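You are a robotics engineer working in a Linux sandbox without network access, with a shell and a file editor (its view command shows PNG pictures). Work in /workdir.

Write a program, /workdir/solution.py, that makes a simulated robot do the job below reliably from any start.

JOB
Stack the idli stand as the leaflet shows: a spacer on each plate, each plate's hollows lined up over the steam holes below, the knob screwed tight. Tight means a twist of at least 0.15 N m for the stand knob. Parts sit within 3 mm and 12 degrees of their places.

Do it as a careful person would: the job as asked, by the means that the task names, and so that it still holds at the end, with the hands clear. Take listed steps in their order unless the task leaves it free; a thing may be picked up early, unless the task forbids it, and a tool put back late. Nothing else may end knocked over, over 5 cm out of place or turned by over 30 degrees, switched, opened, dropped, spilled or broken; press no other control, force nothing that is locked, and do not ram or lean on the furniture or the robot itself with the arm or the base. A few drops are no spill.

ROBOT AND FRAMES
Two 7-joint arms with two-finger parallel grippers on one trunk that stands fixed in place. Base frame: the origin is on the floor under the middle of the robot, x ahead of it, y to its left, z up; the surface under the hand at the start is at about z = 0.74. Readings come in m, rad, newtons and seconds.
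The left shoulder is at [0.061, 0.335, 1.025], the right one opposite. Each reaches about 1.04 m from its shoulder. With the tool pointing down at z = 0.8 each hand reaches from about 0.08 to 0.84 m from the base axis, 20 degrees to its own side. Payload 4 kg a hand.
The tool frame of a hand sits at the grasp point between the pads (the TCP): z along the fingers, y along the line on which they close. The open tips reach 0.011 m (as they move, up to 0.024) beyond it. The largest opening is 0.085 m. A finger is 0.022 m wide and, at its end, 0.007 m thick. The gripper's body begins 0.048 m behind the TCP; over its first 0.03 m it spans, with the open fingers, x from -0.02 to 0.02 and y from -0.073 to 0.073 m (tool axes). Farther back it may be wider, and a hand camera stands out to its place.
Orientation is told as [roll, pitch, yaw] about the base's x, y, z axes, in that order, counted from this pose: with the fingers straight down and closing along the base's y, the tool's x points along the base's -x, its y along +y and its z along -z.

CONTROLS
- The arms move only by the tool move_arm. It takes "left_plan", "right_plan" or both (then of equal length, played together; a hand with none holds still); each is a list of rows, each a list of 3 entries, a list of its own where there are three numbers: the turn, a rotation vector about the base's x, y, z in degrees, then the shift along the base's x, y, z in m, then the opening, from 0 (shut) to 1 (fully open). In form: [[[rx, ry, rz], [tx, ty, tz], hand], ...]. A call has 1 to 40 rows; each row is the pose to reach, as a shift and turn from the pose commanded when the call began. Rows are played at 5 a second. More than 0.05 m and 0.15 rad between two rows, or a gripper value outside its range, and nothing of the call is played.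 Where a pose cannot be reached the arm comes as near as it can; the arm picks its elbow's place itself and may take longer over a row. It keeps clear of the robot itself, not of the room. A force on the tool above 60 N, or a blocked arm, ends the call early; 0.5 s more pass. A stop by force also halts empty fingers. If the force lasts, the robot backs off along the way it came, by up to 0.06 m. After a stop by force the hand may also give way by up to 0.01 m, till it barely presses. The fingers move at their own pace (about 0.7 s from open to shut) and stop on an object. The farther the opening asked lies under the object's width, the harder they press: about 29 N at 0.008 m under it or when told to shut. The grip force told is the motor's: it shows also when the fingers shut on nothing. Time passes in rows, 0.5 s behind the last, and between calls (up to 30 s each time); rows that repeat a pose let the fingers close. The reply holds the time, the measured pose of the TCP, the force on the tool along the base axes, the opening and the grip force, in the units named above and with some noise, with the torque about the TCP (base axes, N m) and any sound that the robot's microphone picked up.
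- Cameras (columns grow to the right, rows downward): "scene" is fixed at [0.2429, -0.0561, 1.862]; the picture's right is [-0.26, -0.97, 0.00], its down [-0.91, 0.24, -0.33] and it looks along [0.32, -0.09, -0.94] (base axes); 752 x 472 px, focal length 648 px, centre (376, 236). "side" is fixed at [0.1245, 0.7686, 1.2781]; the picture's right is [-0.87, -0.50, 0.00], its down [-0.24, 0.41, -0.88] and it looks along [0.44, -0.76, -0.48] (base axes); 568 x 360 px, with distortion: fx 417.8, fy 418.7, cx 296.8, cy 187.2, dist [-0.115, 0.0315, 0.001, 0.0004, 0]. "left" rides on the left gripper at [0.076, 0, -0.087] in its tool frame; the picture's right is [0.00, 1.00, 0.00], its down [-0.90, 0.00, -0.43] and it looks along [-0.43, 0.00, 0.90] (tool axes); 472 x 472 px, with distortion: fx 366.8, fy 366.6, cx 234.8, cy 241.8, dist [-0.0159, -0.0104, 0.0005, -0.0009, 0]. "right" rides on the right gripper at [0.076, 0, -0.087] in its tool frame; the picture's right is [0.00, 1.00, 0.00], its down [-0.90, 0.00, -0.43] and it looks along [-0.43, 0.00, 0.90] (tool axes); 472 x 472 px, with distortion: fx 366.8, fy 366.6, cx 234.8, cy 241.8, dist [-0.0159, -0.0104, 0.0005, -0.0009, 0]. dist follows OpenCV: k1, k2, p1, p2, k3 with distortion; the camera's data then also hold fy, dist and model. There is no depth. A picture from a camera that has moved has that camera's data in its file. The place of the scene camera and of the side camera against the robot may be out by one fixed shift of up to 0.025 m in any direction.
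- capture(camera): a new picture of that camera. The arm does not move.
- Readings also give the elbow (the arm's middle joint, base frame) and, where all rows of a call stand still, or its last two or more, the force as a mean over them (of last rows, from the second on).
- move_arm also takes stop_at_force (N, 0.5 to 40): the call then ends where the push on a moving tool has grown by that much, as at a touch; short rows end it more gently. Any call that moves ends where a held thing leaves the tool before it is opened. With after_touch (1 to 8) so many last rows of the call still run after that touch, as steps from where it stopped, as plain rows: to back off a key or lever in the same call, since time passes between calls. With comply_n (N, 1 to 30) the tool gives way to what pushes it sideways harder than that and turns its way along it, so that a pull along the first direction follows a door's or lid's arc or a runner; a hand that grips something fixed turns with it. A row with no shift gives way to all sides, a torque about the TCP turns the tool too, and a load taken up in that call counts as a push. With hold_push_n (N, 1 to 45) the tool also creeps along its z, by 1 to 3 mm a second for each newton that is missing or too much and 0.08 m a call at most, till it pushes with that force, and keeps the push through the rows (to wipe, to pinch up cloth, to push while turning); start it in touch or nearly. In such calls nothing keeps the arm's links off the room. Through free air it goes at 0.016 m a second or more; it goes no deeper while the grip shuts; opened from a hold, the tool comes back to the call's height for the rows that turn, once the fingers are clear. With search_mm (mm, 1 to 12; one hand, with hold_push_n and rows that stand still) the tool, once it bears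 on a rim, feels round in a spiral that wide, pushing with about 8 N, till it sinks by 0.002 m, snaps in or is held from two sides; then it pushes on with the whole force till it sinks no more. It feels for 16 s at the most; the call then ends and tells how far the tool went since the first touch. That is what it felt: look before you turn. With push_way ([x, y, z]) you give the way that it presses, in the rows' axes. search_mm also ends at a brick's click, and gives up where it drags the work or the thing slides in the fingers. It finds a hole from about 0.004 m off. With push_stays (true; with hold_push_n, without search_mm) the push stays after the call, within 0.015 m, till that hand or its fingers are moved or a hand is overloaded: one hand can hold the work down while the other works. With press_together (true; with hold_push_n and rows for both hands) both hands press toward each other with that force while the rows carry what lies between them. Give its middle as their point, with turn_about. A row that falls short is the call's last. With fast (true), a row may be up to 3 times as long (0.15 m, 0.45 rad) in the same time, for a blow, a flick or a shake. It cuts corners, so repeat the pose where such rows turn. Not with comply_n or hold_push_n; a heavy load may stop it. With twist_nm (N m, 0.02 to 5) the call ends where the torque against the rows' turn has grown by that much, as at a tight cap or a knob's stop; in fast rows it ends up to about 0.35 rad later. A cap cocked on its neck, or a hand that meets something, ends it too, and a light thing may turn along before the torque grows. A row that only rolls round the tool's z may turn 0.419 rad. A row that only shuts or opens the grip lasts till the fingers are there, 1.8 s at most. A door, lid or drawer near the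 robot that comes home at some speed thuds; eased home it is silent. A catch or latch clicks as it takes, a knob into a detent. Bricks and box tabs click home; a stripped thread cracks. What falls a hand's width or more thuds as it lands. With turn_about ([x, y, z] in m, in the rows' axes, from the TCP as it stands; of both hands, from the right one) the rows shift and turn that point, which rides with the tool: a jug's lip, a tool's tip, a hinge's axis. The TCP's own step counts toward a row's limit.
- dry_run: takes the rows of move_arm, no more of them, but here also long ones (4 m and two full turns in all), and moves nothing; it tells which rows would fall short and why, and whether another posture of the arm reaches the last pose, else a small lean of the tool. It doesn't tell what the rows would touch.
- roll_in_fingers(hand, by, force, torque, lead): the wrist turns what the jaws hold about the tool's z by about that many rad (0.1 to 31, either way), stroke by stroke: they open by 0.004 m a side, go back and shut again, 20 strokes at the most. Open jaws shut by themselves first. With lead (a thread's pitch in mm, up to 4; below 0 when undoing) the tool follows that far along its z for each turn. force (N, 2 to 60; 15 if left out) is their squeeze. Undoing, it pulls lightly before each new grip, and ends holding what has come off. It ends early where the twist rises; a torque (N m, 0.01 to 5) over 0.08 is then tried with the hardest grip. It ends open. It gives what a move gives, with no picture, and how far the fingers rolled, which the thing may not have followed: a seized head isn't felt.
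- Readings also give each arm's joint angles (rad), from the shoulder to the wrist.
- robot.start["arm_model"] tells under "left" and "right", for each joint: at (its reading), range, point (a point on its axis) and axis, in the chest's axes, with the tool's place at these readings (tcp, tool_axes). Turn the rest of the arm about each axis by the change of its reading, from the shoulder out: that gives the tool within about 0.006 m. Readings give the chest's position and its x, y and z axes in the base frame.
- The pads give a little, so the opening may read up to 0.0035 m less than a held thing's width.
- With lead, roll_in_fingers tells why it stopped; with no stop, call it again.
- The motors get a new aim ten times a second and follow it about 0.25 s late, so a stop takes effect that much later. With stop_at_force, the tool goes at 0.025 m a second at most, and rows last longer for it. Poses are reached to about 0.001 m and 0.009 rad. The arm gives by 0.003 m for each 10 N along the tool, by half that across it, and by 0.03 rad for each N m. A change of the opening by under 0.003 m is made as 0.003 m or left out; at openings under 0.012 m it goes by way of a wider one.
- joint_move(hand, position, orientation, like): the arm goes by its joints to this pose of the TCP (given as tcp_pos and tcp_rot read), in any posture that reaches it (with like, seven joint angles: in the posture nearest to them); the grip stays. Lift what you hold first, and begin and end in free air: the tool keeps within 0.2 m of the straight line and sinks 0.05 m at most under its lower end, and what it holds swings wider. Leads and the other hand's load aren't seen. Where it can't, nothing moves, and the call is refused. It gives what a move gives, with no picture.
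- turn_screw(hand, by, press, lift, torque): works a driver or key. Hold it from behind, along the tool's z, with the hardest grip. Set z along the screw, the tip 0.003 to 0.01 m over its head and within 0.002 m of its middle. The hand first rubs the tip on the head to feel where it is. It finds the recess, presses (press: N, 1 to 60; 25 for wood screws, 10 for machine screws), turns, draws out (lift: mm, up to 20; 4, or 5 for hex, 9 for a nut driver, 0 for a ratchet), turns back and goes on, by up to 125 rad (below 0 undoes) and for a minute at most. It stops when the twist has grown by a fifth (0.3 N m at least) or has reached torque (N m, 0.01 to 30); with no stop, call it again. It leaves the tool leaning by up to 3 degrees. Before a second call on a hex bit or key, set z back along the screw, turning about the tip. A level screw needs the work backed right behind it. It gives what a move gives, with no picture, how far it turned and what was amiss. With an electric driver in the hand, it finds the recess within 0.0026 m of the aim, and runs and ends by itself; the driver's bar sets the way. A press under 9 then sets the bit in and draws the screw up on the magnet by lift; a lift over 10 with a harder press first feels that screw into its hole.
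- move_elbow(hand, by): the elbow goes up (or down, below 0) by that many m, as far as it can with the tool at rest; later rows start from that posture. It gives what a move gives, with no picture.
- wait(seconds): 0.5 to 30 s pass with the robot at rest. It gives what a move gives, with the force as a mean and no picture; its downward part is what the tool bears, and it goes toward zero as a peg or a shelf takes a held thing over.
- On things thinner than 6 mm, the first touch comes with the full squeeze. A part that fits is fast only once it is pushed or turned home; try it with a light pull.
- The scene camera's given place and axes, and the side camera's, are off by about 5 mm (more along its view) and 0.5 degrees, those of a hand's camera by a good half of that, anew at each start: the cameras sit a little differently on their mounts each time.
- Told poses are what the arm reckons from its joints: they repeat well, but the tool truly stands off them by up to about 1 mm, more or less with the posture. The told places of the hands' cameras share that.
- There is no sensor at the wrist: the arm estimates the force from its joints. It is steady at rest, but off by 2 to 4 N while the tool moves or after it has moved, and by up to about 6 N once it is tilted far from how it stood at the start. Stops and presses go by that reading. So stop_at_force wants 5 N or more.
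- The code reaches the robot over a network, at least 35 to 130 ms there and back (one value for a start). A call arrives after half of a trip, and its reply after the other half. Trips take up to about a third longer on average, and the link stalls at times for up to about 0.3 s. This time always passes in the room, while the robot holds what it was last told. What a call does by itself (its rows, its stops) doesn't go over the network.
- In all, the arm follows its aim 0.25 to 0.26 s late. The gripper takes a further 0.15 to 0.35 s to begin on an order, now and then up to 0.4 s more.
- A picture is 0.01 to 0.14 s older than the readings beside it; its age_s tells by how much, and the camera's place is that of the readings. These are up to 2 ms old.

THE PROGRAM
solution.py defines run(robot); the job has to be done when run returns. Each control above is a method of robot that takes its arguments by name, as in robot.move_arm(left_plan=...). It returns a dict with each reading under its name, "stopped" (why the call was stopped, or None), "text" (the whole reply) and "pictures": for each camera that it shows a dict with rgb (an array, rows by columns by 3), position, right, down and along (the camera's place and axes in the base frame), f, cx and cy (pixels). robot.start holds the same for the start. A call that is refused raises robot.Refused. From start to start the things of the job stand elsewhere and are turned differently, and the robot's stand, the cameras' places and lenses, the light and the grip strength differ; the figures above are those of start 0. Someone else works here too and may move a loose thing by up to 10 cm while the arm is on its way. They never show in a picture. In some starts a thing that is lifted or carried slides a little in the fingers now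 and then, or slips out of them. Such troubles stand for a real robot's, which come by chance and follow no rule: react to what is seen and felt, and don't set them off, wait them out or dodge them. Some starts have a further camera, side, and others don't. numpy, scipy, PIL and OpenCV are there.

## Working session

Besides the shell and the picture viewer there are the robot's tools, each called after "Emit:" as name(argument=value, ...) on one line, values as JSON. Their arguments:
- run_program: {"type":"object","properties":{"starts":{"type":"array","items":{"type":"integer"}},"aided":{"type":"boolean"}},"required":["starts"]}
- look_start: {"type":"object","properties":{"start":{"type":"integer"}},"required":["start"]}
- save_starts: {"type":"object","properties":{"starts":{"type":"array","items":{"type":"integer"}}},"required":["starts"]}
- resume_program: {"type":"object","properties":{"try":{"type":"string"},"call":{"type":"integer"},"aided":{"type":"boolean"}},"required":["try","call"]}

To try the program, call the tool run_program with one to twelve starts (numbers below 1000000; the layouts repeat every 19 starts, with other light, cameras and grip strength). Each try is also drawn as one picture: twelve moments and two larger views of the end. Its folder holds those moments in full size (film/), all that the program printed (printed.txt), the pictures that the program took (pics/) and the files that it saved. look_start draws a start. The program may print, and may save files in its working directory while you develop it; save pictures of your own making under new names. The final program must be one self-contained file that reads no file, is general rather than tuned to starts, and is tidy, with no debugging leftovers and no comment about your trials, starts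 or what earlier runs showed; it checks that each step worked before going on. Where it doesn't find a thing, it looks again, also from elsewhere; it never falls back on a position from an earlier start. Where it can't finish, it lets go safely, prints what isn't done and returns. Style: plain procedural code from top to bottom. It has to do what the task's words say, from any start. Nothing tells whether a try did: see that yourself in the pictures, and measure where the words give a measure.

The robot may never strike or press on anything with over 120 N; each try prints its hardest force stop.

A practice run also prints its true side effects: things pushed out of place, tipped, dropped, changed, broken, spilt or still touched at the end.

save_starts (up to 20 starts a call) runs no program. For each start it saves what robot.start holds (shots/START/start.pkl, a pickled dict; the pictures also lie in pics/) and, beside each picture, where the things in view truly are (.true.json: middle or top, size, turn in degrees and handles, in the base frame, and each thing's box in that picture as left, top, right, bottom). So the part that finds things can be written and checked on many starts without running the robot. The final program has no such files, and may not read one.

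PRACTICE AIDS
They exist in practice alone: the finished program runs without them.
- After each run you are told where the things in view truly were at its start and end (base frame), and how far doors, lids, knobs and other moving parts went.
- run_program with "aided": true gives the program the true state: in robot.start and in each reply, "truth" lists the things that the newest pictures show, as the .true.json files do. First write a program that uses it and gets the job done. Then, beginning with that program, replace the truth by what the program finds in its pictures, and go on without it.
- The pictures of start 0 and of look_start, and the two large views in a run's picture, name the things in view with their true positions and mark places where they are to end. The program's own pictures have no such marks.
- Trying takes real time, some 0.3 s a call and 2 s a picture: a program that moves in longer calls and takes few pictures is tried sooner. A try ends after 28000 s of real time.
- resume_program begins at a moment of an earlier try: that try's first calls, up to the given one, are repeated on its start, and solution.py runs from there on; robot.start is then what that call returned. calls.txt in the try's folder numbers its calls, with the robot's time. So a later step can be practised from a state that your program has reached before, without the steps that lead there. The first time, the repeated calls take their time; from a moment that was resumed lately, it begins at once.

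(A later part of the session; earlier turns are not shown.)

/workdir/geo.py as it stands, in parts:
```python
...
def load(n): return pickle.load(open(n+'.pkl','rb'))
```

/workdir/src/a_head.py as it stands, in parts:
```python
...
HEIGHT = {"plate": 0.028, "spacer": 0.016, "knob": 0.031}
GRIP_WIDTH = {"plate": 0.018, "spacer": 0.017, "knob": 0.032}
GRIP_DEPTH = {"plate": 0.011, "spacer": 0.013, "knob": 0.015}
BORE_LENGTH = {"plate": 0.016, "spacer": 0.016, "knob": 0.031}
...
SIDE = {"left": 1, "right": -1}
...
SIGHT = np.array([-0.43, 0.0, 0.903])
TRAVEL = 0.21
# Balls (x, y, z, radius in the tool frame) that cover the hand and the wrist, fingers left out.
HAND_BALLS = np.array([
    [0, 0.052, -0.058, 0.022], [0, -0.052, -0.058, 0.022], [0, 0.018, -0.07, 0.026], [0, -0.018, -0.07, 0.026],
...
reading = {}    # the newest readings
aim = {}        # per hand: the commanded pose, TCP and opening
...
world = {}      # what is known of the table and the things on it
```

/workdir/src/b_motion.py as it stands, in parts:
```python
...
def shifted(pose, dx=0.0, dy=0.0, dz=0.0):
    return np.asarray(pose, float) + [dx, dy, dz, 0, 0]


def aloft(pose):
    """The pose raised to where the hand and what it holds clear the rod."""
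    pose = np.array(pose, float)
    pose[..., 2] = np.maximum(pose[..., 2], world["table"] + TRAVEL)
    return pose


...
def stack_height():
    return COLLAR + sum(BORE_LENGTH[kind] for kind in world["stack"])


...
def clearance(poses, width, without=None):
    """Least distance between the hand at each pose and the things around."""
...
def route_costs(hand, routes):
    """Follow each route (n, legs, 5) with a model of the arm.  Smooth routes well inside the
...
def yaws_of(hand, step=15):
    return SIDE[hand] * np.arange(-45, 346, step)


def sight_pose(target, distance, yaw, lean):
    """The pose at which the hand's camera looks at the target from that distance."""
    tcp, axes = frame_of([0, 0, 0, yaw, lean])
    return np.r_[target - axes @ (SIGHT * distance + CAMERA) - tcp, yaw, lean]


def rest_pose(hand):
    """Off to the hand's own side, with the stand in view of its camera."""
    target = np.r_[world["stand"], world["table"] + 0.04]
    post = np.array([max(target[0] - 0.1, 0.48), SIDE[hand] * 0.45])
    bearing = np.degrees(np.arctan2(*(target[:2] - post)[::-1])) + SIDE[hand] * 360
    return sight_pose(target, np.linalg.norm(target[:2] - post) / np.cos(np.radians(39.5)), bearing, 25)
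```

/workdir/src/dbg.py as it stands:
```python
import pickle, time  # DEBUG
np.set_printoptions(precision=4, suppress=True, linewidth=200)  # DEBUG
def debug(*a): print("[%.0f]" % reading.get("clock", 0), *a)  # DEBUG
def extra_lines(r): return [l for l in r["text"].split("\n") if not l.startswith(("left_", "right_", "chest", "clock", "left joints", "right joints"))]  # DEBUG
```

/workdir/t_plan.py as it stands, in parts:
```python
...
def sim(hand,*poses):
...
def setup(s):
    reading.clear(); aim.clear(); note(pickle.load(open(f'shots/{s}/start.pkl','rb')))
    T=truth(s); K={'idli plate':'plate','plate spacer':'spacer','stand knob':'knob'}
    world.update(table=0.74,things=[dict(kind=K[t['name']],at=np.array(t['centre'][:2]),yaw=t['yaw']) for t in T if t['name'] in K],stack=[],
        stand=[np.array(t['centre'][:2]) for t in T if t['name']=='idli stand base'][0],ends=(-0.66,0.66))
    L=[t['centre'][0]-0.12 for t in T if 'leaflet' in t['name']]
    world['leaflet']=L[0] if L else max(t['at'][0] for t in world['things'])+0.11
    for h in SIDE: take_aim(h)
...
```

```bash
cd /workdir && cat lib1.py geo.py t_holes.py t_plan.py
```

```text
import numpy as np, cv2, pickle
from scipy.spatial.transform import Rotation as Rot
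np.set_printoptions(precision=4, suppress=True, linewidth=200)
R0 = np.diag([-1.0, 1.0, -1.0])
def rpy(r): return Rot.from_euler('xyz', r).as_matrix() @ R0
def down(yaw=0, pitch=0, roll=0): return rpy(np.radians([roll, pitch, yaw]))
S = {}; C = {}
def upd(r):
    for k, v in r.items():
        if k != 'pictures': S[k] = v
    return r
def pose(h): return np.array(S[h+'_tcp_pos']), rpy(S[h+'_tcp_rot'])
def err(h):
    p, R = pose(h)
    return (p - C[h][0])*1000, Rot.from_matrix(R @ C[h][1].T).as_rotvec()*1000
def go(robot, h, p, R, g, step=0.04, astep=0.12, hold=1, **kw):
    if h not in C: C[h] = pose(h)
    p0, Ra = C[h]
    d = np.array(p) - p0
    rv = Rot.from_matrix(R @ Ra.T).as_rotvec()
    n = int(max(1, np.ceil(np.linalg.norm(d)/step), np.ceil(np.linalg.norm(rv)/astep)))
    rows = [[list(np.degrees(rv)*k/n), list(d*k/n), g] for k in range(1, n+1)]
    rows += [rows[-1]]*hold
    r = upd(robot.move_arm(**{h+'_plan': rows}, **kw))
    C[h] = (np.array(p, float), R)
    e = err(h)
    if r['stopped'] or np.linalg.norm(e[0]) > 4 or np.linalg.norm(e[1]) > 30:
        print('RESET', e, r['stopped'], [l for l in r['text'].split('\n') if not l.startswith(('left_','right_','chest','clock','left joints','right joints'))]); C[h] = pose(h)
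    return r
CAM = np.array([0.076, 0, -0.087]); AL = np.array([-0.43, 0, 0.903])
def lookat(robot, h, target, dist, R, g=1.0):
    c = np.array(target) - R @ AL * dist
    return go(robot, h, c - R @ CAM, R, g)
def snap(robot, cam, name):
    r = upd(robot.capture(camera=cam))
    p = r['pictures'][cam]
    pickle.dump((p, dict(S)), open(name+'.pkl', 'wb'))
    cv2.imwrite(name+'.png', p['rgb'][:, :, ::-1])
    return p
import numpy as np, cv2, pickle
from lib0 import *
def K(p): return np.array([[p['f'],0,p['cx']],[0,p.get('fy',p['f']),p['cy']],[0,0,1]])
def Rc(p):
    M=np.array([p['right'],p['down'],p['along']]).T
    u,_,vt=np.linalg.svd(M); return u@vt
def ray(p,uv):
    n=cv2.undistortPoints(np.array(uv,float).reshape(-1,1,2),K(p),np.array(p.get('dist',np.zeros(5)))).reshape(-1,2)
    return np.c_[n,np.ones(len(n))]@Rc(p).T
def hit(p,uv,axis,val):
    d=ray(p,uv); o=np.array(p['position']); return o+d*((val-o[axis])/d[:,axis])[:,None]
def proj(p,X):
    c=(np.array(X,float).reshape(-1,3)-p['position'])@Rc(p)
    return cv2.projectPoints(c,np.zeros(3),np.zeros(3),K(p),np.array(p.get('dist',np.zeros(5))))[0].reshape(-1,2)
def ortho(p,o,ex,ey,w,h,res):
    xs=(np.arange(w)-w/2)*res; ys=(np.arange(h)-h/2)*res
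    X=np.array(o)+xs[None,:,None]*np.array(ex)+ys[:,None,None]*np.array(ey)
    uv=proj(p,X.reshape(-1,3)).reshape(h,w,2).astype(np.float32)
    return cv2.remap(p['rgb'][:,:,::-1].copy(),uv[...,0],uv[...,1],cv2.INTER_CUBIC)
def grid(im,res,step=0.01,gain=1.0):
    im=np.clip(im*gain,0,255).astype(np.uint8); h,w=im.shape[:2]; o=im.copy()
    for k in range(-40,41):
        x=int(round(w/2+k*step/res)); y=int(round(h/2+k*step/res))
        c=(0,255,255) if k==0 else ((0,255,0) if k%5==0 else (255,160,0))
        cv2.line(o,(x,0),(x,h),c,1); cv2.line(o,(0,y),(w,y),c,1)
    return cv2.addWeighted(im,0.7,o,0.3,0)
def load(n): return pickle.load(open(n+'.pkl','rb'))
from geo import *
from scipy import ndimage as ndi
from scipy.optimize import least_squares
def holes(p, z=0.756):
    g = cv2.GaussianBlur(p['rgb'][:,:,1].astype(np.float32),(0,0),0.6)
    bg = cv2.morphologyEx(g, cv2.MORPH_CLOSE, cv2.getStructuringElement(cv2.MORPH_ELLIPSE,(25,25)))
    m = ((g < 0.55*bg) & (bg>60)).astype(np.uint8)
    n,lab,st,cen = cv2.connectedComponentsWithStats(m)
    out=[]
    for i in range(1,n):
        x,y,w,h,a = st[i]
        if a<10 or x<3 or y<3 or x+w>469 or y+h>469: continue
        ys,xs=np.nonzero(lab==i)
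        X=hit(p,np.c_[xs,ys],2,z)[:,:2]
        ev=np.sqrt(np.linalg.eigvalsh(np.cov(X.T)))*4
        if ev[0]<0.005 or ev[1]>0.0105: continue
        # refine
        sl=np.s_[y-3:y+h+3,x-3:x+w+3]
        mm=(lab[sl]==i); d=ndi.distance_transform_edt(~mm)
        lo=np.percentile(g[sl][mm],20); hi=np.median(g[sl][(d>1.9)&(d<3.1)])
        wgt=np.clip((0.8-(g[sl]-lo)/(hi-lo))/0.6,0,1)*(d<2)
        cy,cx=ndi.center_of_mass(wgt)
        out.append([cx+x-3,cy+y-3,ev[0],ev[1]])
    return np.array(out)
if __name__=='__main__':
    data=[]
    for k in range(26):
        p,s=load(f'runs/005_start3/cal{k}')
        T=np.array([0.535,0.148]) if k<13 else np.array([0.55,-0.25])
        hs=holes(p); X=hit(p,hs[:,:2],2,0.756)[:,:2]-T
        r=np.hypot(*X.T); sel=(r>0.05)&(r<0.09)
        a=np.degrees(np.arctan2(X[:,1],X[:,0]))-(88 if k<13 else 65)
        data.append((p,hs[sel,:2],r[sel],a[sel],hs[r<0.015,:2]))
        if k in (1,14): print(np.round(np.c_[r[sel]*1000,a[sel]%90,hs[sel,2:]*1000],1))
    pickle.dump(data,open('cal.pkl','wb'))
    def model(r1,r2,da):
        pts=[]
        for q in range(4):
            for r,a in ((r1,0),(r2,-da),(r2,da)):
                t=np.radians(45+90*q+a); pts.append([r*np.cos(t),r*np.sin(t),0])
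        return np.array(pts)
    for name,ks,T,yaw in (("left",range(12),[0.535,0.148],88),('right',range(13,25),[0.55,-0.25],65)):
      for freef in (0,1):
        def res(x,per=False):
            M=model(*x[12:15]); Rp=Rot.from_euler('xyz',[x[10],x[11],np.radians(x[9])]).as_matrix()
            W=M@Rp.T+x[6:9]; out=[]; hub=[]
            for k in ks:
                p,uv,r,a,hb=data[k]; R=Rc(p); q=dict(p)
                q['position']=p['position']+R@x[:3]; R2=R@Rot.from_rotvec(x[3:6]).as_matrix()
                q['right'],q['down'],q['along']=R2.T
                if freef: q['f']=p['f']*(1+x[16]); q['fy']=p['fy']*(1+x[16])
                U=proj(q,W); j=np.argmin(np.linalg.norm(uv[:,None]-U[None],axis=2),1)
                e=uv-U[j]; 
                if len(hb)==1: e=np.r_[e,hb-proj(q,x[6:9]+Rp[:,2]*x[15])]
                out.append(e)
            if per: return out
            return np.r_[np.concatenate(out).ravel(),x[16]]
        x0=np.r_[np.zeros(6),T,0.756,yaw,0,0,0.061,0.0755,6.2,0.012,0]
        s=least_squares(res,x0,loss='soft_l1',f_scale=0.5,x_scale='jac'); x=s.x
        print(name,'dcam',x[:3]*1000,'drot',np.degrees(x[3:6]),'plate',x[6:9],x[9],np.degrees(x[10:12]),'model',x[12:17])
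        if not freef:
          for k,e in zip(ks,res(x,True)): print('  ',k,len(e),e.mean(0),e.std(0))
import sys,json,glob,time
exec(open('src/a_head.py').read()+open('src/dbg.py').read()+open('src/b_motion.py').read())
def truth(s):
    th={}
    for f in glob.glob(f'shots/{s}/pics/*.true.json'):
        for t in json.load(open(f))['things']: th[(t['name'],tuple(t['centre']))]=t
    return list(th.values())
def sim(hand,*poses):
    q=np.array([reading[hand+'_joint angles']]); last=aim[hand]['pose']
    for pose in poses:
        for s in np.r_[np.linspace(0,1,40)[1:],1,1]:
            g,G=frame_of([last+(pose-last)*s]); P,A,t,T=arm_chain(hand,q)
            e=np.c_[g-t,Rotation.from_matrix(G@T.transpose(0,2,1)).as_rotvec()]
            J=np.concatenate([np.cross(A,t[:,None]-P),A],2)
            q=q+(J@np.linalg.solve(J.transpose(0,2,1)@J+1e-4*np.eye(6),e[...,None]))[...,0]
        last=pose
    reading[hand+'_joint angles']=q[0]; reading[hand+'_tcp_pos']=t[0]; reading[hand+'_tcp_rot']=Rotation.from_matrix(T[0]@DOWN).as_euler('xyz')
    aim[hand]['pose']=last; reading[hand+'_elbow']=P[0,3]
def setup(s):
    reading.clear(); aim.clear(); note(pickle.load(open(f'shots/{s}/start.pkl','rb')))
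    T=truth(s); K={'idli plate':'plate','plate spacer':'spacer','stand knob':'knob'}
    world.update(table=0.74,things=[dict(kind=K[t['name']],at=np.array(t['centre'][:2]),yaw=t['yaw']) for t in T if t['name'] in K],stack=[],
        stand=[np.array(t['centre'][:2]) for t in T if t['name']=='idli stand base'][0],ends=(-0.66,0.66))
    L=[t['centre'][0]-0.12 for t in T if 'leaflet' in t['name']]
    world['leaflet']=L[0] if L else max(t['at'][0] for t in world['things'])+0.11
    for h in SIDE: take_aim(h)
if __name__=='__main__':
  for s in range(19):
    setup(s); print('START',s,world['stand'])
    for h in SIDE:
        r=rest_pose(h); c=route_costs(h,r[None,None]); sim(h,r); print('  rest',h,r,c,reading[h+'_joint angles'],reading[h+'_elbow'])
```

View /workdir/start0/pics/000_scene.png

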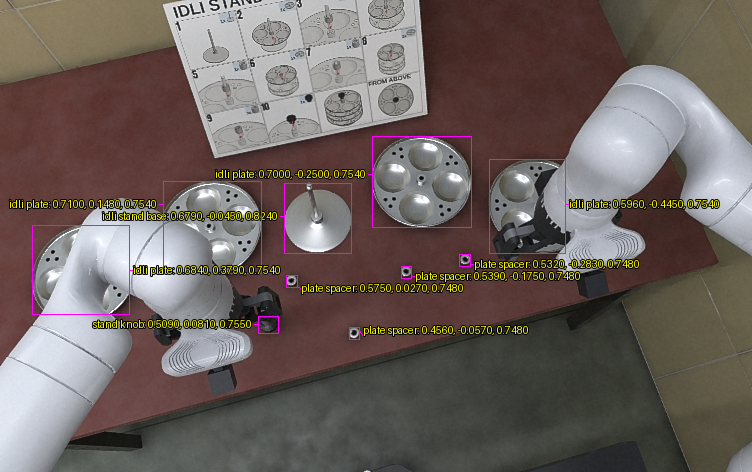

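```bash
cd /workdir && ls runs/*/ v/ | head -150; cat solution.py | tail -30; cat runs/004_start3/calls.txt | head -60; cat shots/3/pics/000_scene.true.json
```

```text
runs/002_start3/:
base.pkl
base.png
calls.txt
film
film.png
knob.pkl
knob.png
leaf0.pkl
leaf0.png
leaf1.pkl
leaf1.png
leaf2.pkl
leaf2.png
leaf3.pkl
leaf3.png
leaf4.pkl
leaf4.png
leaf5.pkl
leaf5.png
pics
plate_close.pkl
plate_close.png
plate_side.pkl
plate_side.png
plate_top.pkl
plate_top.png
printed.txt
rod.pkl
rod.png
solution.py
spacer.pkl
spacer.png

runs/003_start3/:
calls.txt
film
film.png
finger_side.pkl
finger_side.png
hand_front.pkl
hand_front.png
hand_front_open.pkl
hand_front_open.png
hand_own.pkl
hand_own.png
hand_own_half.pkl
hand_own_half.png
hand_own_shut.pkl
hand_own_shut.png
hand_side.pkl
hand_side.png
pics
printed.txt
rod_30.pkl
rod_30.png
rod_close.pkl
rod_close.png
solution.py

runs/004_start3/:
calls.txt
film
film.png
p1_at.pkl
p1_at.png
p1_back.pkl
p1_back.png
p1_back_scene.pkl
p1_back_scene.png
p1_in.pkl
p1_in.png
p1_lift.pkl
p1_lift.png
p1_lift_side.pkl
p1_lift_side.png
p1_over.pkl
p1_over.png
p1_over_scene.pkl
p1_over_scene.png
p1_pre.pkl
p1_pre.png
p1_seat.pkl
p1_seat.png
p1_seat_scene.pkl
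p1_seat_scene.png
p1_shut.pkl
p1_shut.png
pics
printed.txt
s1_at.pkl
s1_at.png
s1_back.pkl
s1_back.png
s1_back_scene.pkl
s1_back_scene.png
s1_in.pkl
s1_in.png
s1_lift.pkl
s1_lift.png
s1_lift_side.pkl
s1_lift_side.png
s1_over.pkl
s1_over.png
s1_over_scene.pkl
s1_over_scene.png
s1_pre.pkl
s1_pre.png
s1_seat.pkl
s1_seat.png
s1_seat_scene.pkl
s1_seat_scene.png
s1_shut.pkl
s1_shut.png
solution.py

runs/005_start3/:
cal0.pkl
cal0.png
cal1.pkl
cal1.png
cal10.pkl
cal10.png
cal11.pkl
cal11.png
cal12.pkl
cal12.png
cal13.pkl
cal13.png
cal14.pkl
cal14.png
cal15.pkl
cal15.png
cal16.pkl
cal16.png
cal17.pkl
cal17.png
cal18.pkl
cal18.png
cal19.pkl
cal19.png
cal2.pkl
cal2.png
cal20.pkl
cal20.png
cal21.pkl
cal21.png
cal22.pkl
cal22.png
cal23.pkl
CAM = np.array([0.076, 0, -0.087]); AL = np.array([-0.43, 0, 0.903])
def lookat(robot, h, target, dist, R, g=1.0):
    c = np.array(target) - R @ AL * dist
    return go(robot, h, c - R @ CAM, R, g)
def snap(robot, cam, name):
    r = upd(robot.capture(camera=cam))
    p = r['pictures'][cam]
    pickle.dump((p, dict(S)), open(name+'.pkl', 'wb'))
    cv2.imwrite(name+'.png', p['rgb'][:, :, ::-1])
    return p
def run(robot):
    upd(robot.start)
    go(robot, 'right', [0.40, -0.40, 1.08], down(), 1.0)
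    h='left'; R = down(-30, -37); p0=np.array([0.49,-0.035,1.02])
    go(robot, h, p0, R, 0.4); print('first', *err(h), S[h+'_joint angles'])
    for k in range(3):
        go(robot, h, p0, R, 0.4); print('same', *err(h), S[h+'_joint angles'])
    upd(robot.wait(seconds=3)); print('wait', *err(h), S[h+'_joint angles'])
    p=p0.copy()
    for d in ([0,0,-10],[0,0,-10],[0,0,-10],[0,0,-3],[0,0,10],[0,0,10],[0,0,10],[0.5,0,0],[0.5,0,0],[0.5,0,0],[0.5,0,0],[-0.5,0,0],[-0.5,0,0],[-0.5,0,0],[-0.5,0,0],
              [0,0.5,0],[0,0.5,0],[0,0.5,0],[0,0.5,0],[0,-0.5,0],[0,-0.5,0],[0,-0.5,0],[0,-0.5,0],[20,0,0],[-20,0,0],[0,20,0],[0,-20,0],[0,0,-10],[0.5,0,-5],[0,0.5,-5],[-0.5,0,-5],[0,-0.5,-5]):
        p=p+np.array(d)/1000
        go(robot, h, p, R, 0.4, step=0.01); print(d, *err(h), S[h+'_joint angles'])
    k=0
    for h,T,sg in (('left',[0.535,0.148,0.755],1),('right',[0.55,-0.25,0.755],-1)):
        go(robot, h, [0.45,0.25*sg,1.03], down(), 1.0)
        for yaw,pitch,dist in ((0,25,0.35),(0,25,0.25),(-45,25,0.25),(-90,25,0.25),(-90,0,0.25),(-45,0,0.25),(-45,-20,0.25),(0,-20,0.25),(0,0,0.25),(0,0,0.35),(30,0,0.25),(30,25,0.25),(0,25,0.2)):
            lookat(robot, h, T, dist, down(yaw*sg,pitch)); print(k, h, yaw, pitch, *err(h), S[h+'_joint angles'])
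            snap(robot, h, f'cal{k}'); k+=1
        go(robot, h, [0.40,0.4*sg,1.05], down(), 1.0)
1 1.4 s move_arm
2 3.8 s move_arm
3 5.6 s move_arm
4 6.6 s move_arm
5 6.7 s capture
6 8.3 s move_arm
7 9.3 s move_arm
8 9.3 s capture
9 10.9 s move_arm
10 11.0 s capture
11 12.2 s move_arm
12 12.3 s capture
13 12.4 s capture
14 14.8 s move_arm
15 16.5 s move_arm
16 17.5 s move_arm
17 18.5 s move_arm
18 18.6 s capture
19 18.7 s capture
20 21.5 s move_arm
21 21.6 s capture
22 27.3 s move_arm
23 27.4 s capture
24 27.5 s capture
25 29.1 s move_arm
26 30.7 s move_arm
27 30.8 s capture
28 30.8 s capture
29 32.8 s move_arm
30 35.7 s move_arm
31 38.6 s move_arm
32 40.0 s move_arm
33 40.8 s move_arm
34 40.9 s capture
35 42.1 s move_arm
36 42.8 s move_arm
37 42.9 s capture
38 44.7 s move_arm
39 44.8 s capture
40 45.6 s move_arm
41 45.6 s capture
42 45.8 s capture
43 47.4 s move_arm
44 49.1 s move_arm
45 50.1 s move_arm
46 51.1 s move_arm
47 51.1 s capture
48 51.2 s capture
49 53.1 s move_arm
50 53.1 s capture
51 54.2 s move_arm
52 54.3 s capture
53 54.4 s capture
54 56.2 s move_arm
55 57.8 s move_arm
56 57.9 s capture
57 57.9 s capture
58 59.0 s move_arm
{"time_s": 0.0, "things": [{"name": "idli stand base", "centre": [0.495, -0.038, 0.824], "size": [0.124, 0.124, 0.168], "yaw": 91.0, "tilt": 0, "foot_top_z": [0.74, 0.908], "box": [329, 168, 394, 262]}, {"name": "idli plate", "centre": [0.535, 0.148, 0.754], "size": [0.185, 0.185, 0.028], "yaw": 88.0, "tilt": 0, "foot_top_z": [0.74, 0.768], "box": [252, 153, 344, 214]}, {"name": "plate spacer", "centre": [0.357, -0.119, 0.748], "size": [0.018, 0.017, 0.016], "yaw": -52.0, "tilt": 0, "foot_top_z": [0.74, 0.756], "box": [348, 294, 358, 308]}, {"name": "idli plate", "centre": [0.55, -0.25, 0.754], "size": [0.185, 0.185, 0.028], "yaw": 65.0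, "tilt": 0, "foot_top_z": [0.74, 0.768], "box": [424, 224, 504, 281]}, {"name": "plate spacer", "centre": [0.297, -0.279, 0.748], "size": [0.018, 0.017, 0.016], "yaw": -135.0, "tilt": 0, "foot_top_z": [0.74, 0.756]}, {"name": "idli plate", "centre": [0.418, 0.41, 0.754], "size": [0.185, 0.185, 0.028], "yaw": 59.0, "tilt": 0, "foot_top_z": [0.74, 0.768], "box": [119, 138, 210, 196]}, {"name": "plate spacer", "centre": [0.369, -0.173, 0.748], "size": [0.018, 0.017, 0.016], "yaw": 0.0, "tilt": 0, "foot_top_z": [0.74, 0.756], "box": [378, 304, 388, 318]}, {"name": "idli plate", "centre": [0.471, -0.463, 0.754], "size": [0.185, 0.185, 0.028], "yaw": 116.0, "tilt": 0, "foot_top_z": [0.74, 0.768], "box": [515, 306, 629, 398]}, {"name": "plate spacer", "centre": [0.639, -0.085, 0.748], "size": [0.018, 0.017, 0.016], "yaw": 13.0, "tilt": 0, "foot_top_z": [0.74, 0.756], "box": [418, 196, 427, 208]}, {"name": "stand knob", "centre": [0.328, 0.014, 0.755], "size": [0.032, 0.032, 0.031], "yaw": -134.0, "tilt": 0, "foot_top_z": [0.74, 0.771], "box": [273, 264, 292, 285]}, {"name": "idli stand leaflet", "centre": [0.815, -0.051, 0.873], "size": [0.42, 0.193, 0.265], "yaw": -98.0, "tilt": 0, "foot_top_z": [0.74, 1.005], "box": [352, 0, 577, 221]}]}
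```

```bash
cd /workdir && python - <<'E'
import json,glob,pickle,numpy as np
for s in range(19):
    th={}
    for f in glob.glob(f'shots/{s}/pics/*.true.json'):
        for t in json.load(open(f))['things']: th[(t['name'],tuple(t['centre']))]=t
    r=pickle.load(open(f'shots/{s}/start.pkl','rb'))
    print(s, 'L',np.round(r['left_tcp_pos'],2),'R',np.round(r['right_tcp_pos'],2), list(r['pictures']))
    for n in ['idli stand base','idli plate','plate spacer','stand knob']:
        print('   ',n,[tuple(np.round(t['centre'][:2],3).tolist()) for t in th.values() if t['name']==n])
E
```

```text
0 L [0.45 0.1  1.05] R [ 0.44 -0.32  1.08] ['scene', 'right', 'left', 'side']
    idli stand base [(0.679, -0.045)]
    idli plate [(0.71, 0.148), (0.7, -0.25), (0.684, 0.379), (0.596, -0.445)]
    plate spacer [(0.539, -0.175), (0.575, 0.027), (0.532, -0.283), (0.456, -0.057)]
    stand knob [(0.509, 0.081)]
1 L [0.51 0.2  1.04] R [ 0.51 -0.27  1.02] ['scene', 'right', 'left', 'side']
    idli stand base [(0.638, -0.058)]
    idli plate [(0.62, 0.147), (0.656, -0.268), (0.528, 0.44), (0.434, -0.391)]
    plate spacer [(0.372, -0.176), (0.473, -0.073), (0.478, 0.082), (0.459, 0.126)]
    stand knob [(0.478, -0.179)]
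2 L [0.45 0.09 1.03] R [ 0.46 -0.3   1.05] ['scene', 'right', 'left', 'side']
    idli stand base [(0.663, -0.085)]
    idli plate [(0.712, 0.129), (0.719, -0.316), (0.547, 0.255), (0.551, -0.438)]
    plate spacer [(0.509, -0.002), (0.467, -0.298), (0.547, -0.187), (0.511, 0.069)]
    stand knob [(0.488, -0.11)]
3 L [0.46 0.05 0.99] R [ 0.44 -0.32  1.05] ['scene', 'right', 'left', 'side']
    idli stand base [(0.495, -0.038)]
    idli plate [(0.535, 0.148), (0.55, -0.25), (0.418, 0.41), (0.471, -0.463)]
    plate spacer [(0.357, -0.119), (0.297, -0.279), (0.369, -0.173), (0.639, -0.085)]
    stand knob [(0.328, 0.014)]
4 L [0.48 0.25 1.07] R [ 0.51 -0.19  1.03] ['scene', 'right', 'left', 'side']
    idli stand base [(0.552, -0.046)]
    idli plate [(0.617, 0.165), (0.625, -0.262), (0.447, 0.305), (0.434, -0.386)]
    plate spacer [(0.46, 0.13), (0.418, -0.03), (0.391, 0.145), (0.452, -0.193)]
    stand knob [(0.464, 0.083)]
5 L [0.51 0.2  1.03] R [ 0.41 -0.21  1.09] ['scene', 'right', 'left', 'side']
    idli stand base [(0.641, -0.041)]
    idli plate [(0.692, 0.149), (0.701, -0.249), (0.547, 0.305), (0.579, -0.494)]
    plate spacer [(0.498, -0.032), (0.489, -0.243), (0.562, 0.126), (0.547, 0.072)]
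    stand knob [(0.505, -0.178)]
6 L [0.48 0.26 1.06] R [ 0.51 -0.18  1.04] ['scene', 'right', 'left', 'side']
    idli stand base [(0.47, 0.007)]
    idli plate [(0.582, 0.199), (0.55, -0.2), (0.388, 0.448), (0.387, -0.358)]
    plate spacer [(0.531, 0.388), (0.585, 0.057), (0.386, 0.291), (0.607, -0.395)]
    stand knob [(0.328, -0.071)]
7 L [0.49 0.24 1.05] R [ 0.52 -0.15  0.99] ['scene', 'right', 'left', 'side']
    idli stand base [(0.578, 0.058)]
    idli plate [(0.599, 0.254), (0.569, -0.165), (0.463, 0.46), (0.441, -0.442)]
    plate spacer [(0.349, 0.013), (0.343, 0.06), (0.447, 0.175), (0.422, -0.169)]
    stand knob [(0.476, 0.078)]
8 L [0.48 0.26 1.03] R [ 0.43 -0.16  1.07] ['scene', 'right', 'left', 'side']
    idli stand base [(0.51, 0.0)]
    idli plate [(0.568, 0.242), (0.55, -0.2), (0.397, 0.355), (0.41, -0.36)]
    plate spacer [(0.329, 0.072), (0.358, -0.064), (0.334, 0.124), (0.621, -0.014)]
    stand knob [(0.352, -0.194)]
9 L [0.46 0.3  1.04] R [ 0.53 -0.13  1.01] ['scene', 'right', 'left', 'side']
    idli stand base [(0.66, 0.05)]
    idli plate [(0.658, 0.253), (0.7, -0.15), (0.679, 0.515), (0.565, -0.337)]
    plate spacer [(0.533, 0.361), (0.49, -0.18), (0.45, 0.127), (0.56, 0.001)]
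    stand knob [(0.484, 0.005)]
10 L [0.53 0.12 0.99] R [ 0.5  -0.37  1.04] ['scene', 'right', 'left', 'side']
    idli stand base [(0.472, -0.012)]
    idli plate [(0.577, 0.232), (0.605, -0.235), (0.398, 0.325), (0.514, -0.503)]
    plate spacer [(0.585, -0.05), (0.337, -0.227), (0.364, -0.019), (0.321, -0.047)]
    stand knob [(0.429, -0.149)]
11 L [0.46 0.29 1.04] R [ 0.53 -0.13  0.99] ['scene', 'right', 'left', 'side']
    idli stand base [(0.603, 0.06)]
    idli plate [(0.661, 0.28), (0.65, -0.15), (0.545, 0.449), (0.567, -0.37)]
    plate spacer [(0.454, -0.118), (0.403, 0.074), (0.5, 0.119), (0.474, 0.051)]
    stand knob [(0.721, 0.068)]
12 L [0.52 0.17 1.04] R [ 0.46 -0.29  1.08] ['scene', 'right', 'left', 'side']
    idli stand base [(0.716, -0.043)]
    idli plate [(0.68, 0.173), (0.697, -0.254), (0.529, 0.326), (0.496, -0.407)]
    plate spacer [(0.524, -0.233), (0.428, -0.073), (0.518, -0.058), (0.515, -0.173)]
    stand knob [(0.43, -0.157)]
13 L [0.46 0.28 1.03] R [ 0.5  -0.2   1.01] ['scene', 'right', 'left', 'side']
    idli stand base [(0.581, 0.053)]
    idli plate [(0.605, 0.27), (0.581, -0.161), (0.447, 0.405), (0.553, -0.419)]
    plate spacer [(0.368, 0.045), (0.429, 0.073), (0.456, 0.011), (0.401, -0.075)]
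    stand knob [(0.418, 0.231)]
14 L [0.44 0.14 1.08] R [ 0.47 -0.27  1.08] ['scene', 'right', 'left', 'side']
    idli stand base [(0.56, -0.1)]
    idli plate [(0.616, 0.093), (0.605, -0.306), (0.465, 0.348), (0.485, -0.513)]
    plate spacer [(0.383, -0.06), (0.394, 0.0), (0.438, 0.058), (0.369, -0.187)]
    stand knob [(0.446, 0.002)]
15 L [0.52 0.16 1.02] R [ 0.49 -0.24  1.  ] ['scene', 'right', 'left', 'side']
    idli stand base [(0.534, 0.007)]
    idli plate [(0.57, 0.216), (0.55, -0.2), (0.394, 0.372), (0.482, -0.417)]
    plate spacer [(0.4, 0.118), (0.358, -0.176), (0.371, 0.051), (0.426, -0.031)]
    stand knob [(0.366, -0.015)]
16 L [0.45 0.11 1.06] R [ 0.46 -0.29  1.06] ['scene', 'right', 'left', 'side']
    idli stand base [(0.445, 0.002)]
    idli plate [(0.561, 0.228), (0.55, -0.2), (0.397, 0.355), (0.483, -0.388)]
    plate spacer [(0.331, 0.159), (0.305, -0.083), (0.327, -0.036), (0.361, -0.218)]
    stand knob [(0.361, 0.107)]
17 L [0.48 0.25 1.07] R [ 0.44 -0.15  1.06] ['scene', 'right', 'left', 'side']
    idli stand base [(0.544, 0.038)]
    idli plate [(0.547, 0.233), (0.68, -0.246), (0.531, 0.503), (0.445, -0.309)]
    plate spacer [(0.674, -0.008), (0.41, 0.033), (0.44, 0.361), (0.465, -0.132)]
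    stand knob [(0.365, 0.162)]
18 L [0.45 0.1  1.09] R [ 0.41 -0.2   1.07] ['scene', 'right', 'left', 'side']
    idli stand base [(0.566, -0.096)]
    idli plate [(0.522, 0.123), (0.6, -0.297), (0.459, 0.379), (0.465, -0.452)]
    plate spacer [(0.424, -0.099), (0.4, -0.147), (0.346, 0.039), (0.399, 0.086)]
    stand knob [(0.414, -0.285)]
```

```bash
cd /workdir && tail -32 runs/004_start3/solution.py; ls v; python - <<'E'
import cv2,numpy as np
n=['p1_pre','p1_at','p1_shut','p1_over','p1_in','p1_seat','p1_back','s1_pre','s1_over']
im=[cv2.imread(f'runs/004_start3/{k}.png') for k in n]
cv2.imwrite('v/m.png',np.vstack([np.hstack(im[i:i+3]) for i in (0,3,6)]))
E
```

```text
    snap(robot, h, tag+'_at')
    r = upd(robot.move_arm(**{h+'_plan': [[[0,0,0],[0,0,0],g]]*3})); brief('shut', r, h)
    snap(robot, h, tag+'_shut')
    r = go(robot, h, np.array(top)+[0,0,0.03]-R@G, R, g, step=0.015); brief('lift', r, h)
    snap(robot, h, tag+'_lift'); snap(robot, 'side', tag+'_lift_side'); tr('')
    r = go(robot, h, np.array([top[0], top[1], 0.95])-R@G, R, g); brief('up', r, h)
    r = go(robot, h, np.array([rod[0], rod[1], 0.95])-R@G, R, g); brief('over', r, h)
    r = go(robot, h, np.array([rod[0], rod[1], 0.93])-R@G, R, g); brief('over', r, h)
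    r = go(robot, h, np.array([rod[0], rod[1], 0.93])-R@G, R, g); brief('over', r, h)
    snap(robot, h, tag+'_over'); snap(robot, 'scene', tag+'_over_scene'); tr('')
    r = go(robot, h, np.array([rod[0], rod[1], 0.90])-R@G, R, g, step=0.003, stop_at_force=6); brief('in', r, h)
    snap(robot, h, tag+'_in')
    r = go(robot, h, np.array([rod[0], rod[1], seat-0.01])-R@G, R, g, step=0.005, stop_at_force=6); brief('seat', r, h)
    p, Rr = pose(h); print('top at', p+Rr@G)
    snap(robot, h, tag+'_seat'); snap(robot, 'scene', tag+'_seat_scene'); tr('')
    r = upd(robot.move_arm(**{h+'_plan': [[[0,0,0],[0,0,0],0.45]]*3})); brief('open', r, h)
    p, Rr = pose(h)
    r = go(robot, h, p-0.06*Rr[:,2], R, 0.45, step=0.02); brief('back', r, h)
    snap(robot, h, tag+'_back'); snap(robot, 'scene', tag+'_back_scene'); tr('')
    p, Rr = pose(h)
    r = go(robot, h, [p[0], p[1], 0.98], R, 0.45); brief('back', r, h)
def run(robot):
    upd(robot.start)
    r = go(robot, 'right', [0.40, -0.40, 1.08], down(), 1.0)
    R = down(-30, -37)
    go(robot, 'left', [0.5, 0.2, 0.95], R, 0.4)
    rod = [0.495, -0.038]
    place(robot, 'left', [0.535, 0.148, 0.768], R, gpoint(37, 0.010), rod, 0.782, 'p1')
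    go(robot, 'left', [0.45, 0.35, 1.0], down(), 1.0)
    R = down(60, -37)
    go(robot, 'right', [0.37, -0.18, 0.95], R, 0.4)
    place(robot, 'right', [0.369, -0.173, 0.756], R, gpoint(37, 0.012), rod, 0.798, 's1')
a.png
b.png
c.png
leaf.png
parts.png
scenes0.png
scenes1.png
scenes2.png
```

View /workdir/v/m.png

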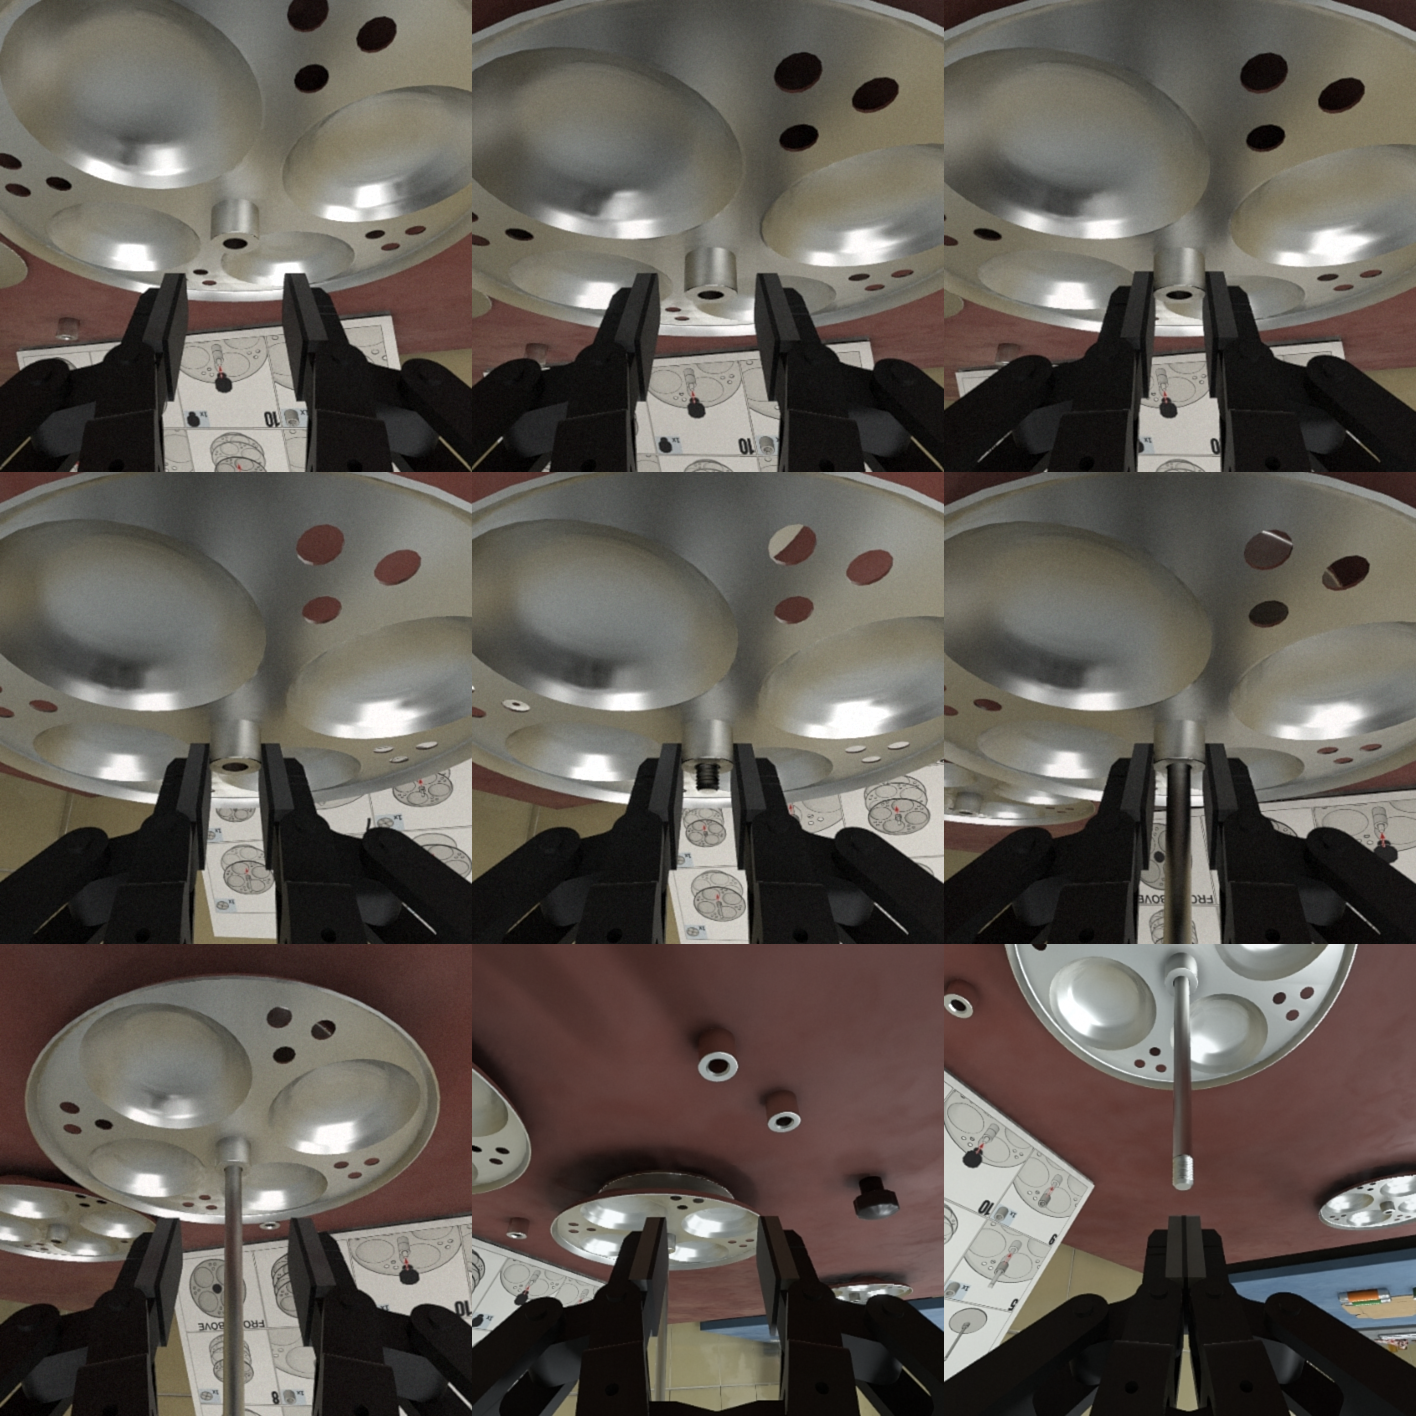

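```bash
cd /workdir && python - <<'E'
s=open('src/b_motion.py').read()
i=s.index('def rest_pose(hand):')
s=s[:i]+'''def transit(start, goal):
    """Legs that lead an empty hand over all things to above the goal, upright for a long turn."""
    start, goal = np.broadcast_arrays(aloft(start), aloft(goal))
    legs = np.stack([start + (goal - start) * share for share in (0, 0.2, 0.8, 1)], -2)
    legs[..., 1:3, 4] *= np.clip(1.5 - np.abs(goal - start)[..., 3:4] / 120, 0, 1)
    return legs


def reach_costs(hand, goals):
    return route_costs(hand, np.concatenate([transit(aim[hand]["pose"], goals), goals[:, None]], 1))


def rest_poses(hand):
    """Poses off to the hand's own side, with the stand in view of its camera."""
    target = np.r_[world["stand"], world["table"] + 0.05]
    poses = np.array([sight_pose(target, distance, yaw, lean)
                      for distance in (0.5, 0.56, 0.62) for yaw in yaws_of(hand, 10) for lean in (20, 28, 36)])
    return poses[(SIDE[hand] * (poses[:, 1] - target[1]) > 0.28) & (poses[:, 2] > world["table"] + TRAVEL)]


def grip_poses(kind, at, foot, yaws, lean):
    """Poses that hold a part whose lower face is at that height over the table."""
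    height = world["table"] + foot + HEIGHT[kind] - GRIP_DEPTH[kind]
    return np.array([[*at, height, yaw, lean] for yaw in yaws])


def rising_clearance(poses, width, without=None):
    return np.min([clearance(shifted(poses, dz=dz), width, without) for dz in (0, 0.02, 0.04, 0.07, 0.1, 0.14)], 0)


def plan_carry(things, goal, foot, leans, wanted_yaw=None):
    """The easiest way to take one of the things to the goal: (hand, thing, pick pose, place pose), or None."""
    kind = things[0]["kind"]
    width = GRIP_WIDTH[kind] + PLAY
    best, best_cost = None, np.inf
    for hand in SIDE:
        yaws = yaws_of(hand)
        starts = []
        for (index, thing), lean in itertools.product(enumerate(things), leans):
            picks = grip_poses(kind, thing["at"], 0, yaws, lean)
            gaps = rising_clearance(picks, width, thing)
            crowding = 1.5 * np.clip(1 - gaps / 0.015, 0, 1) + 2 * np.linalg.norm(thing["at"] - goal) + lean / 200
            starts += [[*pick, index, cost] for pick, gap, cost in zip(picks, gaps, crowding) if gap > 0.003]
        if not starts:
            continue
        starts = np.array(starts)
        costs = reach_costs(hand, starts[:, :5]) + starts[:, 6]
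        options = []
        for *pick, index, crowding in starts[[k for k in np.argsort(costs)[:40] if np.isfinite(costs[k])]]:
            thing = things[int(index)]
            turns = np.arange(-90, 91, 30) if wanted_yaw is None else (wanted_yaw - thing["yaw"]) % 90 + np.arange(-180, 91, 90)
            places = grip_poses(kind, goal, foot, pick[3] + turns, pick[4])
            options += [(thing, np.array(pick), place, crowding)
                        for place in places[rising_clearance(places, width, thing) > 0.005]]
        if not options:
            continue
        routes = np.array([[*transit(aim[hand]["pose"], pick), pick, aloft(pick), aloft(place), place]
                           for _, pick, place, _ in options])
        costs = route_costs(hand, routes) + [option[3] for option in options]
        if costs.min() < best_cost:
            best, best_cost = (hand, *options[costs.argmin()][:3]), costs.min()
    debug("plan", kind, round(best_cost, 2), best and (best[0], best[2], best[3]))  # DEBUG
    return best

'''
open('src/b_motion.py','w').write(s)
s=open('src/a_head.py').read()
s=s.replace('TRAVEL = 0.21\n','TRAVEL = 0.21\nPLAY = 0.016\n')
open('src/a_head.py','w').write(s)
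s=open('t_plan.py').read()
i=s.index("if __name__")
s=s[:i]+'''def rest(h):
    P=rest_poses(h); c=reach_costs(h,P); r=P[c.argmin()]; sim(h,*transit(aim[h]['pose'],r),r); return r,c.min()
if __name__=='__main__':
  debug=lambda *a: print('     ',*a) if V else None
  V=len(sys.argv)>1
  for s in ([int(a) for a in sys.argv[1:]] or range(19)):
    setup(s); print('START',s,world['stand'],end=' '); t0=time.time()
    for h in SIDE:
        r,c=rest(h)
        debug('  rest',h,r,c,reading[h+'_joint angles'])
    last=None
    for kind in ['plate','spacer']*4+['knob']:
        th=[t for t in world['things'] if t['kind']==kind]
        foot=stack_height()-(HEIGHT[kind]-BORE_LENGTH[kind])
        p=plan_carry(th,world['stand'],foot,(0,) if kind=='knob' else (0,15,25,31,37),None if kind!='plate' or last is None else last+45)
        if p is None: print('NO PLAN',kind,end=' '); t=th[0]
        else:
            h,t,pick,place=p
            sim(h,*transit(aim[h]['pose'],pick),pick); q1=reading[h+'_joint angles']; sim(h,aloft(pick),aloft(place),place); q2=reading[h+'_joint angles']
            debug(np.round(q1,2),np.round(q2,2))
            if kind=='plate': last=t['yaw']+place[3]-pick[3]
            r,c=rest(h)
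            print('%s%d/%d/%d r%d(%.1f)'%(h[0],pick[3],place[3],pick[4],r[3],c),end=' | ')
        world['things']=[x for x in world['things'] if x is not t]; world['stack'].append(kind)
    print(round(time.time()-t0))
'''
open('t_plan.py','w').write(s)
E
python t_plan.py 0 3
```

```text
START 0 [ 0.679 -0.045]         rest left [  0.4988   0.3415   1.0356 295.      36.    ] 0.21417259936368416 [-0.0776  0.2833  0.5117  1.7054 -0.777   1.3737 -1.1944]
        rest right [   0.4988   -0.4315    1.0356 -295.       36.    ] 0.24625291043676056 [-0.8786  0.3998 -0.3332  1.5286 -0.5081  1.3521 -1.3003]
      plan plate inf None
NO PLAN plate       plan spacer inf None
NO PLAN spacer       plan plate 0.8 ('right', array([   0.7  ,   -0.25 ,    0.757, -285.   ,   37.   ]), array([   0.679,   -0.045,    0.805, -285.   ,   37.   ]))
      [-0.36  1.08 -0.37  1.24 -0.43  0.84 -1.36] [-0.03  0.97 -0.39  1.33 -0.45  0.65 -1.66]
r-285/-285/37 r-285(0.1) |       plan spacer 0.78 ('right', array([   0.456,   -0.057,    0.743, -240.   ,   25.   ]), array([   0.679,   -0.045,    0.819, -270.   ,   25.   ]))
      [ 0.05  0.89 -0.45  1.7  -0.13  0.68 -1.3 ] [ 0.11  1.02 -0.31  1.   -0.18  1.03 -1.75]
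r-240/-270/25 r-285(0.1) |       plan plate 1.14 ('right', array([   0.596,   -0.445,    0.757, -270.   ,   25.   ]), array([   0.679,   -0.045,    0.837, -279.   ,   25.   ]))
      [-0.57  0.99 -0.28  1.28 -0.19  1.07 -1.06] [ 0.14  0.94 -0.26  1.09 -0.23  0.95 -1.88]
r-270/-279/25 r-285(0.1) |       plan spacer 0.76 ('right', array([  0.575,   0.027,   0.743, -30.   ,  25.   ]), array([  0.679,  -0.045,   0.851, -30.   ,  25.   ]))
      [ 0.49  1.09 -0.66  1.31  1.19  1.13  1.1 ] [ 0.31  1.01 -0.73  1.08  1.09  1.25  1.5 ]
r-30/-30/25 r-285(0.3) |       plan plate 1.16 ('left', array([  0.684,   0.379,   0.757, 315.   ,  15.   ]), array([  0.679,  -0.045,   0.869, 285.   ,  15.   ]))
      [ 0.08  0.96  0.5   1.35 -0.82  0.92 -1.63] [ 0.61  1.04  0.48  0.73 -0.65  1.31 -2.08]
l315/285/15 r285(0.1) |       plan spacer 0.85 ('right', array([   0.532,   -0.283,    0.743, -255.   ,   15.   ]), array([   0.679,   -0.045,    0.883, -285.   ,   15.   ]))
      [-0.29  0.85 -0.36  1.68  0.03  0.73 -1.3 ] [ 0.24  0.92 -0.23  0.92 -0.03  1.16 -2.2 ]
r-255/-285/15 r-285(0.1) |       plan knob 1.26 ('right', array([   0.509,    0.081,    0.756, -240.   ,    0.   ]), array([   0.679,   -0.045,    0.912, -270.   ,    0.   ]))
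      [ 0.59  1.   -0.32  1.18  0.32  1.01 -1.99] [ 0.38  1.07 -0.25  0.45  0.22  1.63 -2.06]
r-240/-270/0 r-285(0.2) | 6
START 3 [ 0.495 -0.038]         rest left [  0.5204   0.2525   1.0211 265.      28.    ] 0.20114849883648486 [ 0.2461  0.4701  0.6225  1.4359 -0.7054  1.5646 -1.0357]
        rest right [   0.3946   -0.4129    1.0926 -285.       28.    ] 0.2237593683952477 [-1.0497  0.1778 -0.4804  1.5696 -0.3822  1.5707 -1.2328]
      plan plate inf None
NO PLAN plate       plan spacer inf None
NO PLAN spacer       plan plate 0.81 ('right', array([   0.55 ,   -0.25 ,    0.757, -270.   ,   37.   ]), array([   0.495,   -0.038,    0.805, -240.   ,   37.   ]))
      [-0.55  0.98 -0.54  1.64 -0.29  0.75 -1.15] [-0.11  0.98 -0.62  1.46 -0.15  0.96 -1.27]
r-270/-240/37 r-265(0.1) |       plan spacer 0.72 ('right', array([   0.369,   -0.173,    0.743, -210.   ,   25.   ]), array([   0.495,   -0.038,    0.819, -240.   ,   25.   ]))
      [-0.19  0.88 -0.61  1.89  0.2   0.8  -0.99] [ 0.02  0.85 -0.58  1.49 -0.01  0.93 -1.47]
r-210/-240/25 r-265(0.1) |       plan plate 1.17 ('right', array([   0.471,   -0.463,    0.757, -255.   ,   25.   ]), array([   0.495,   -0.038,    0.837, -231.   ,   25.   ]))
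      [-0.79  0.9  -0.45  1.59  0.03  1.   -0.87] [ 0.03  0.87 -0.6   1.39  0.02  1.07 -1.37]
r-255/-231/25 r-255(0.1) |       plan spacer 0.64 ('right', array([   0.639,   -0.085,    0.743, -240.   ,   15.   ]), array([   0.495,   -0.038,    0.851, -210.   ,   15.   ]))
      [ 0.1   1.13 -0.45  1.    0.16  1.12 -1.44] [ 0.16  0.85 -0.59  1.31  0.21  1.2  -1.22]
r-240/-210/15 r-255(0.1) |       plan plate 1.22 ('left', array([  0.418,   0.41 ,   0.757, 270.   ,   0.   ]), array([  0.495,  -0.038,   0.869, 216.   ,   0.   ]))
      [ 0.15  0.63  0.52  2.13 -0.62  0.53 -0.74] [ 0.9   0.76  0.39  1.27 -0.29  1.16 -1.13]
l270/216/0 r255(0.1) |       plan spacer 0.93 ('left', array([  0.297,  -0.279,   0.743, 195.   ,   0.   ]), array([  0.495,  -0.038,   0.883, 195.   ,   0.   ]))
      [ 1.3   1.1   0.25  0.96 -0.25  1.11 -1.33] [ 0.85  0.73  0.28  1.25 -0.2   1.18 -0.82]
l195/195/0 r255(0.1) |       plan knob 0.61 ('left', array([  0.328,   0.014,   0.756, 210.   ,   0.   ]), array([  0.495,  -0.038,   0.912, 210.   ,   0.   ]))
      [ 0.97  0.65  0.16  1.96 -0.19  0.54 -1.21] [ 0.82  0.71  0.24  1.2  -0.16  1.25 -1.11]
l210/210/0 r255(0.1) | 6
```

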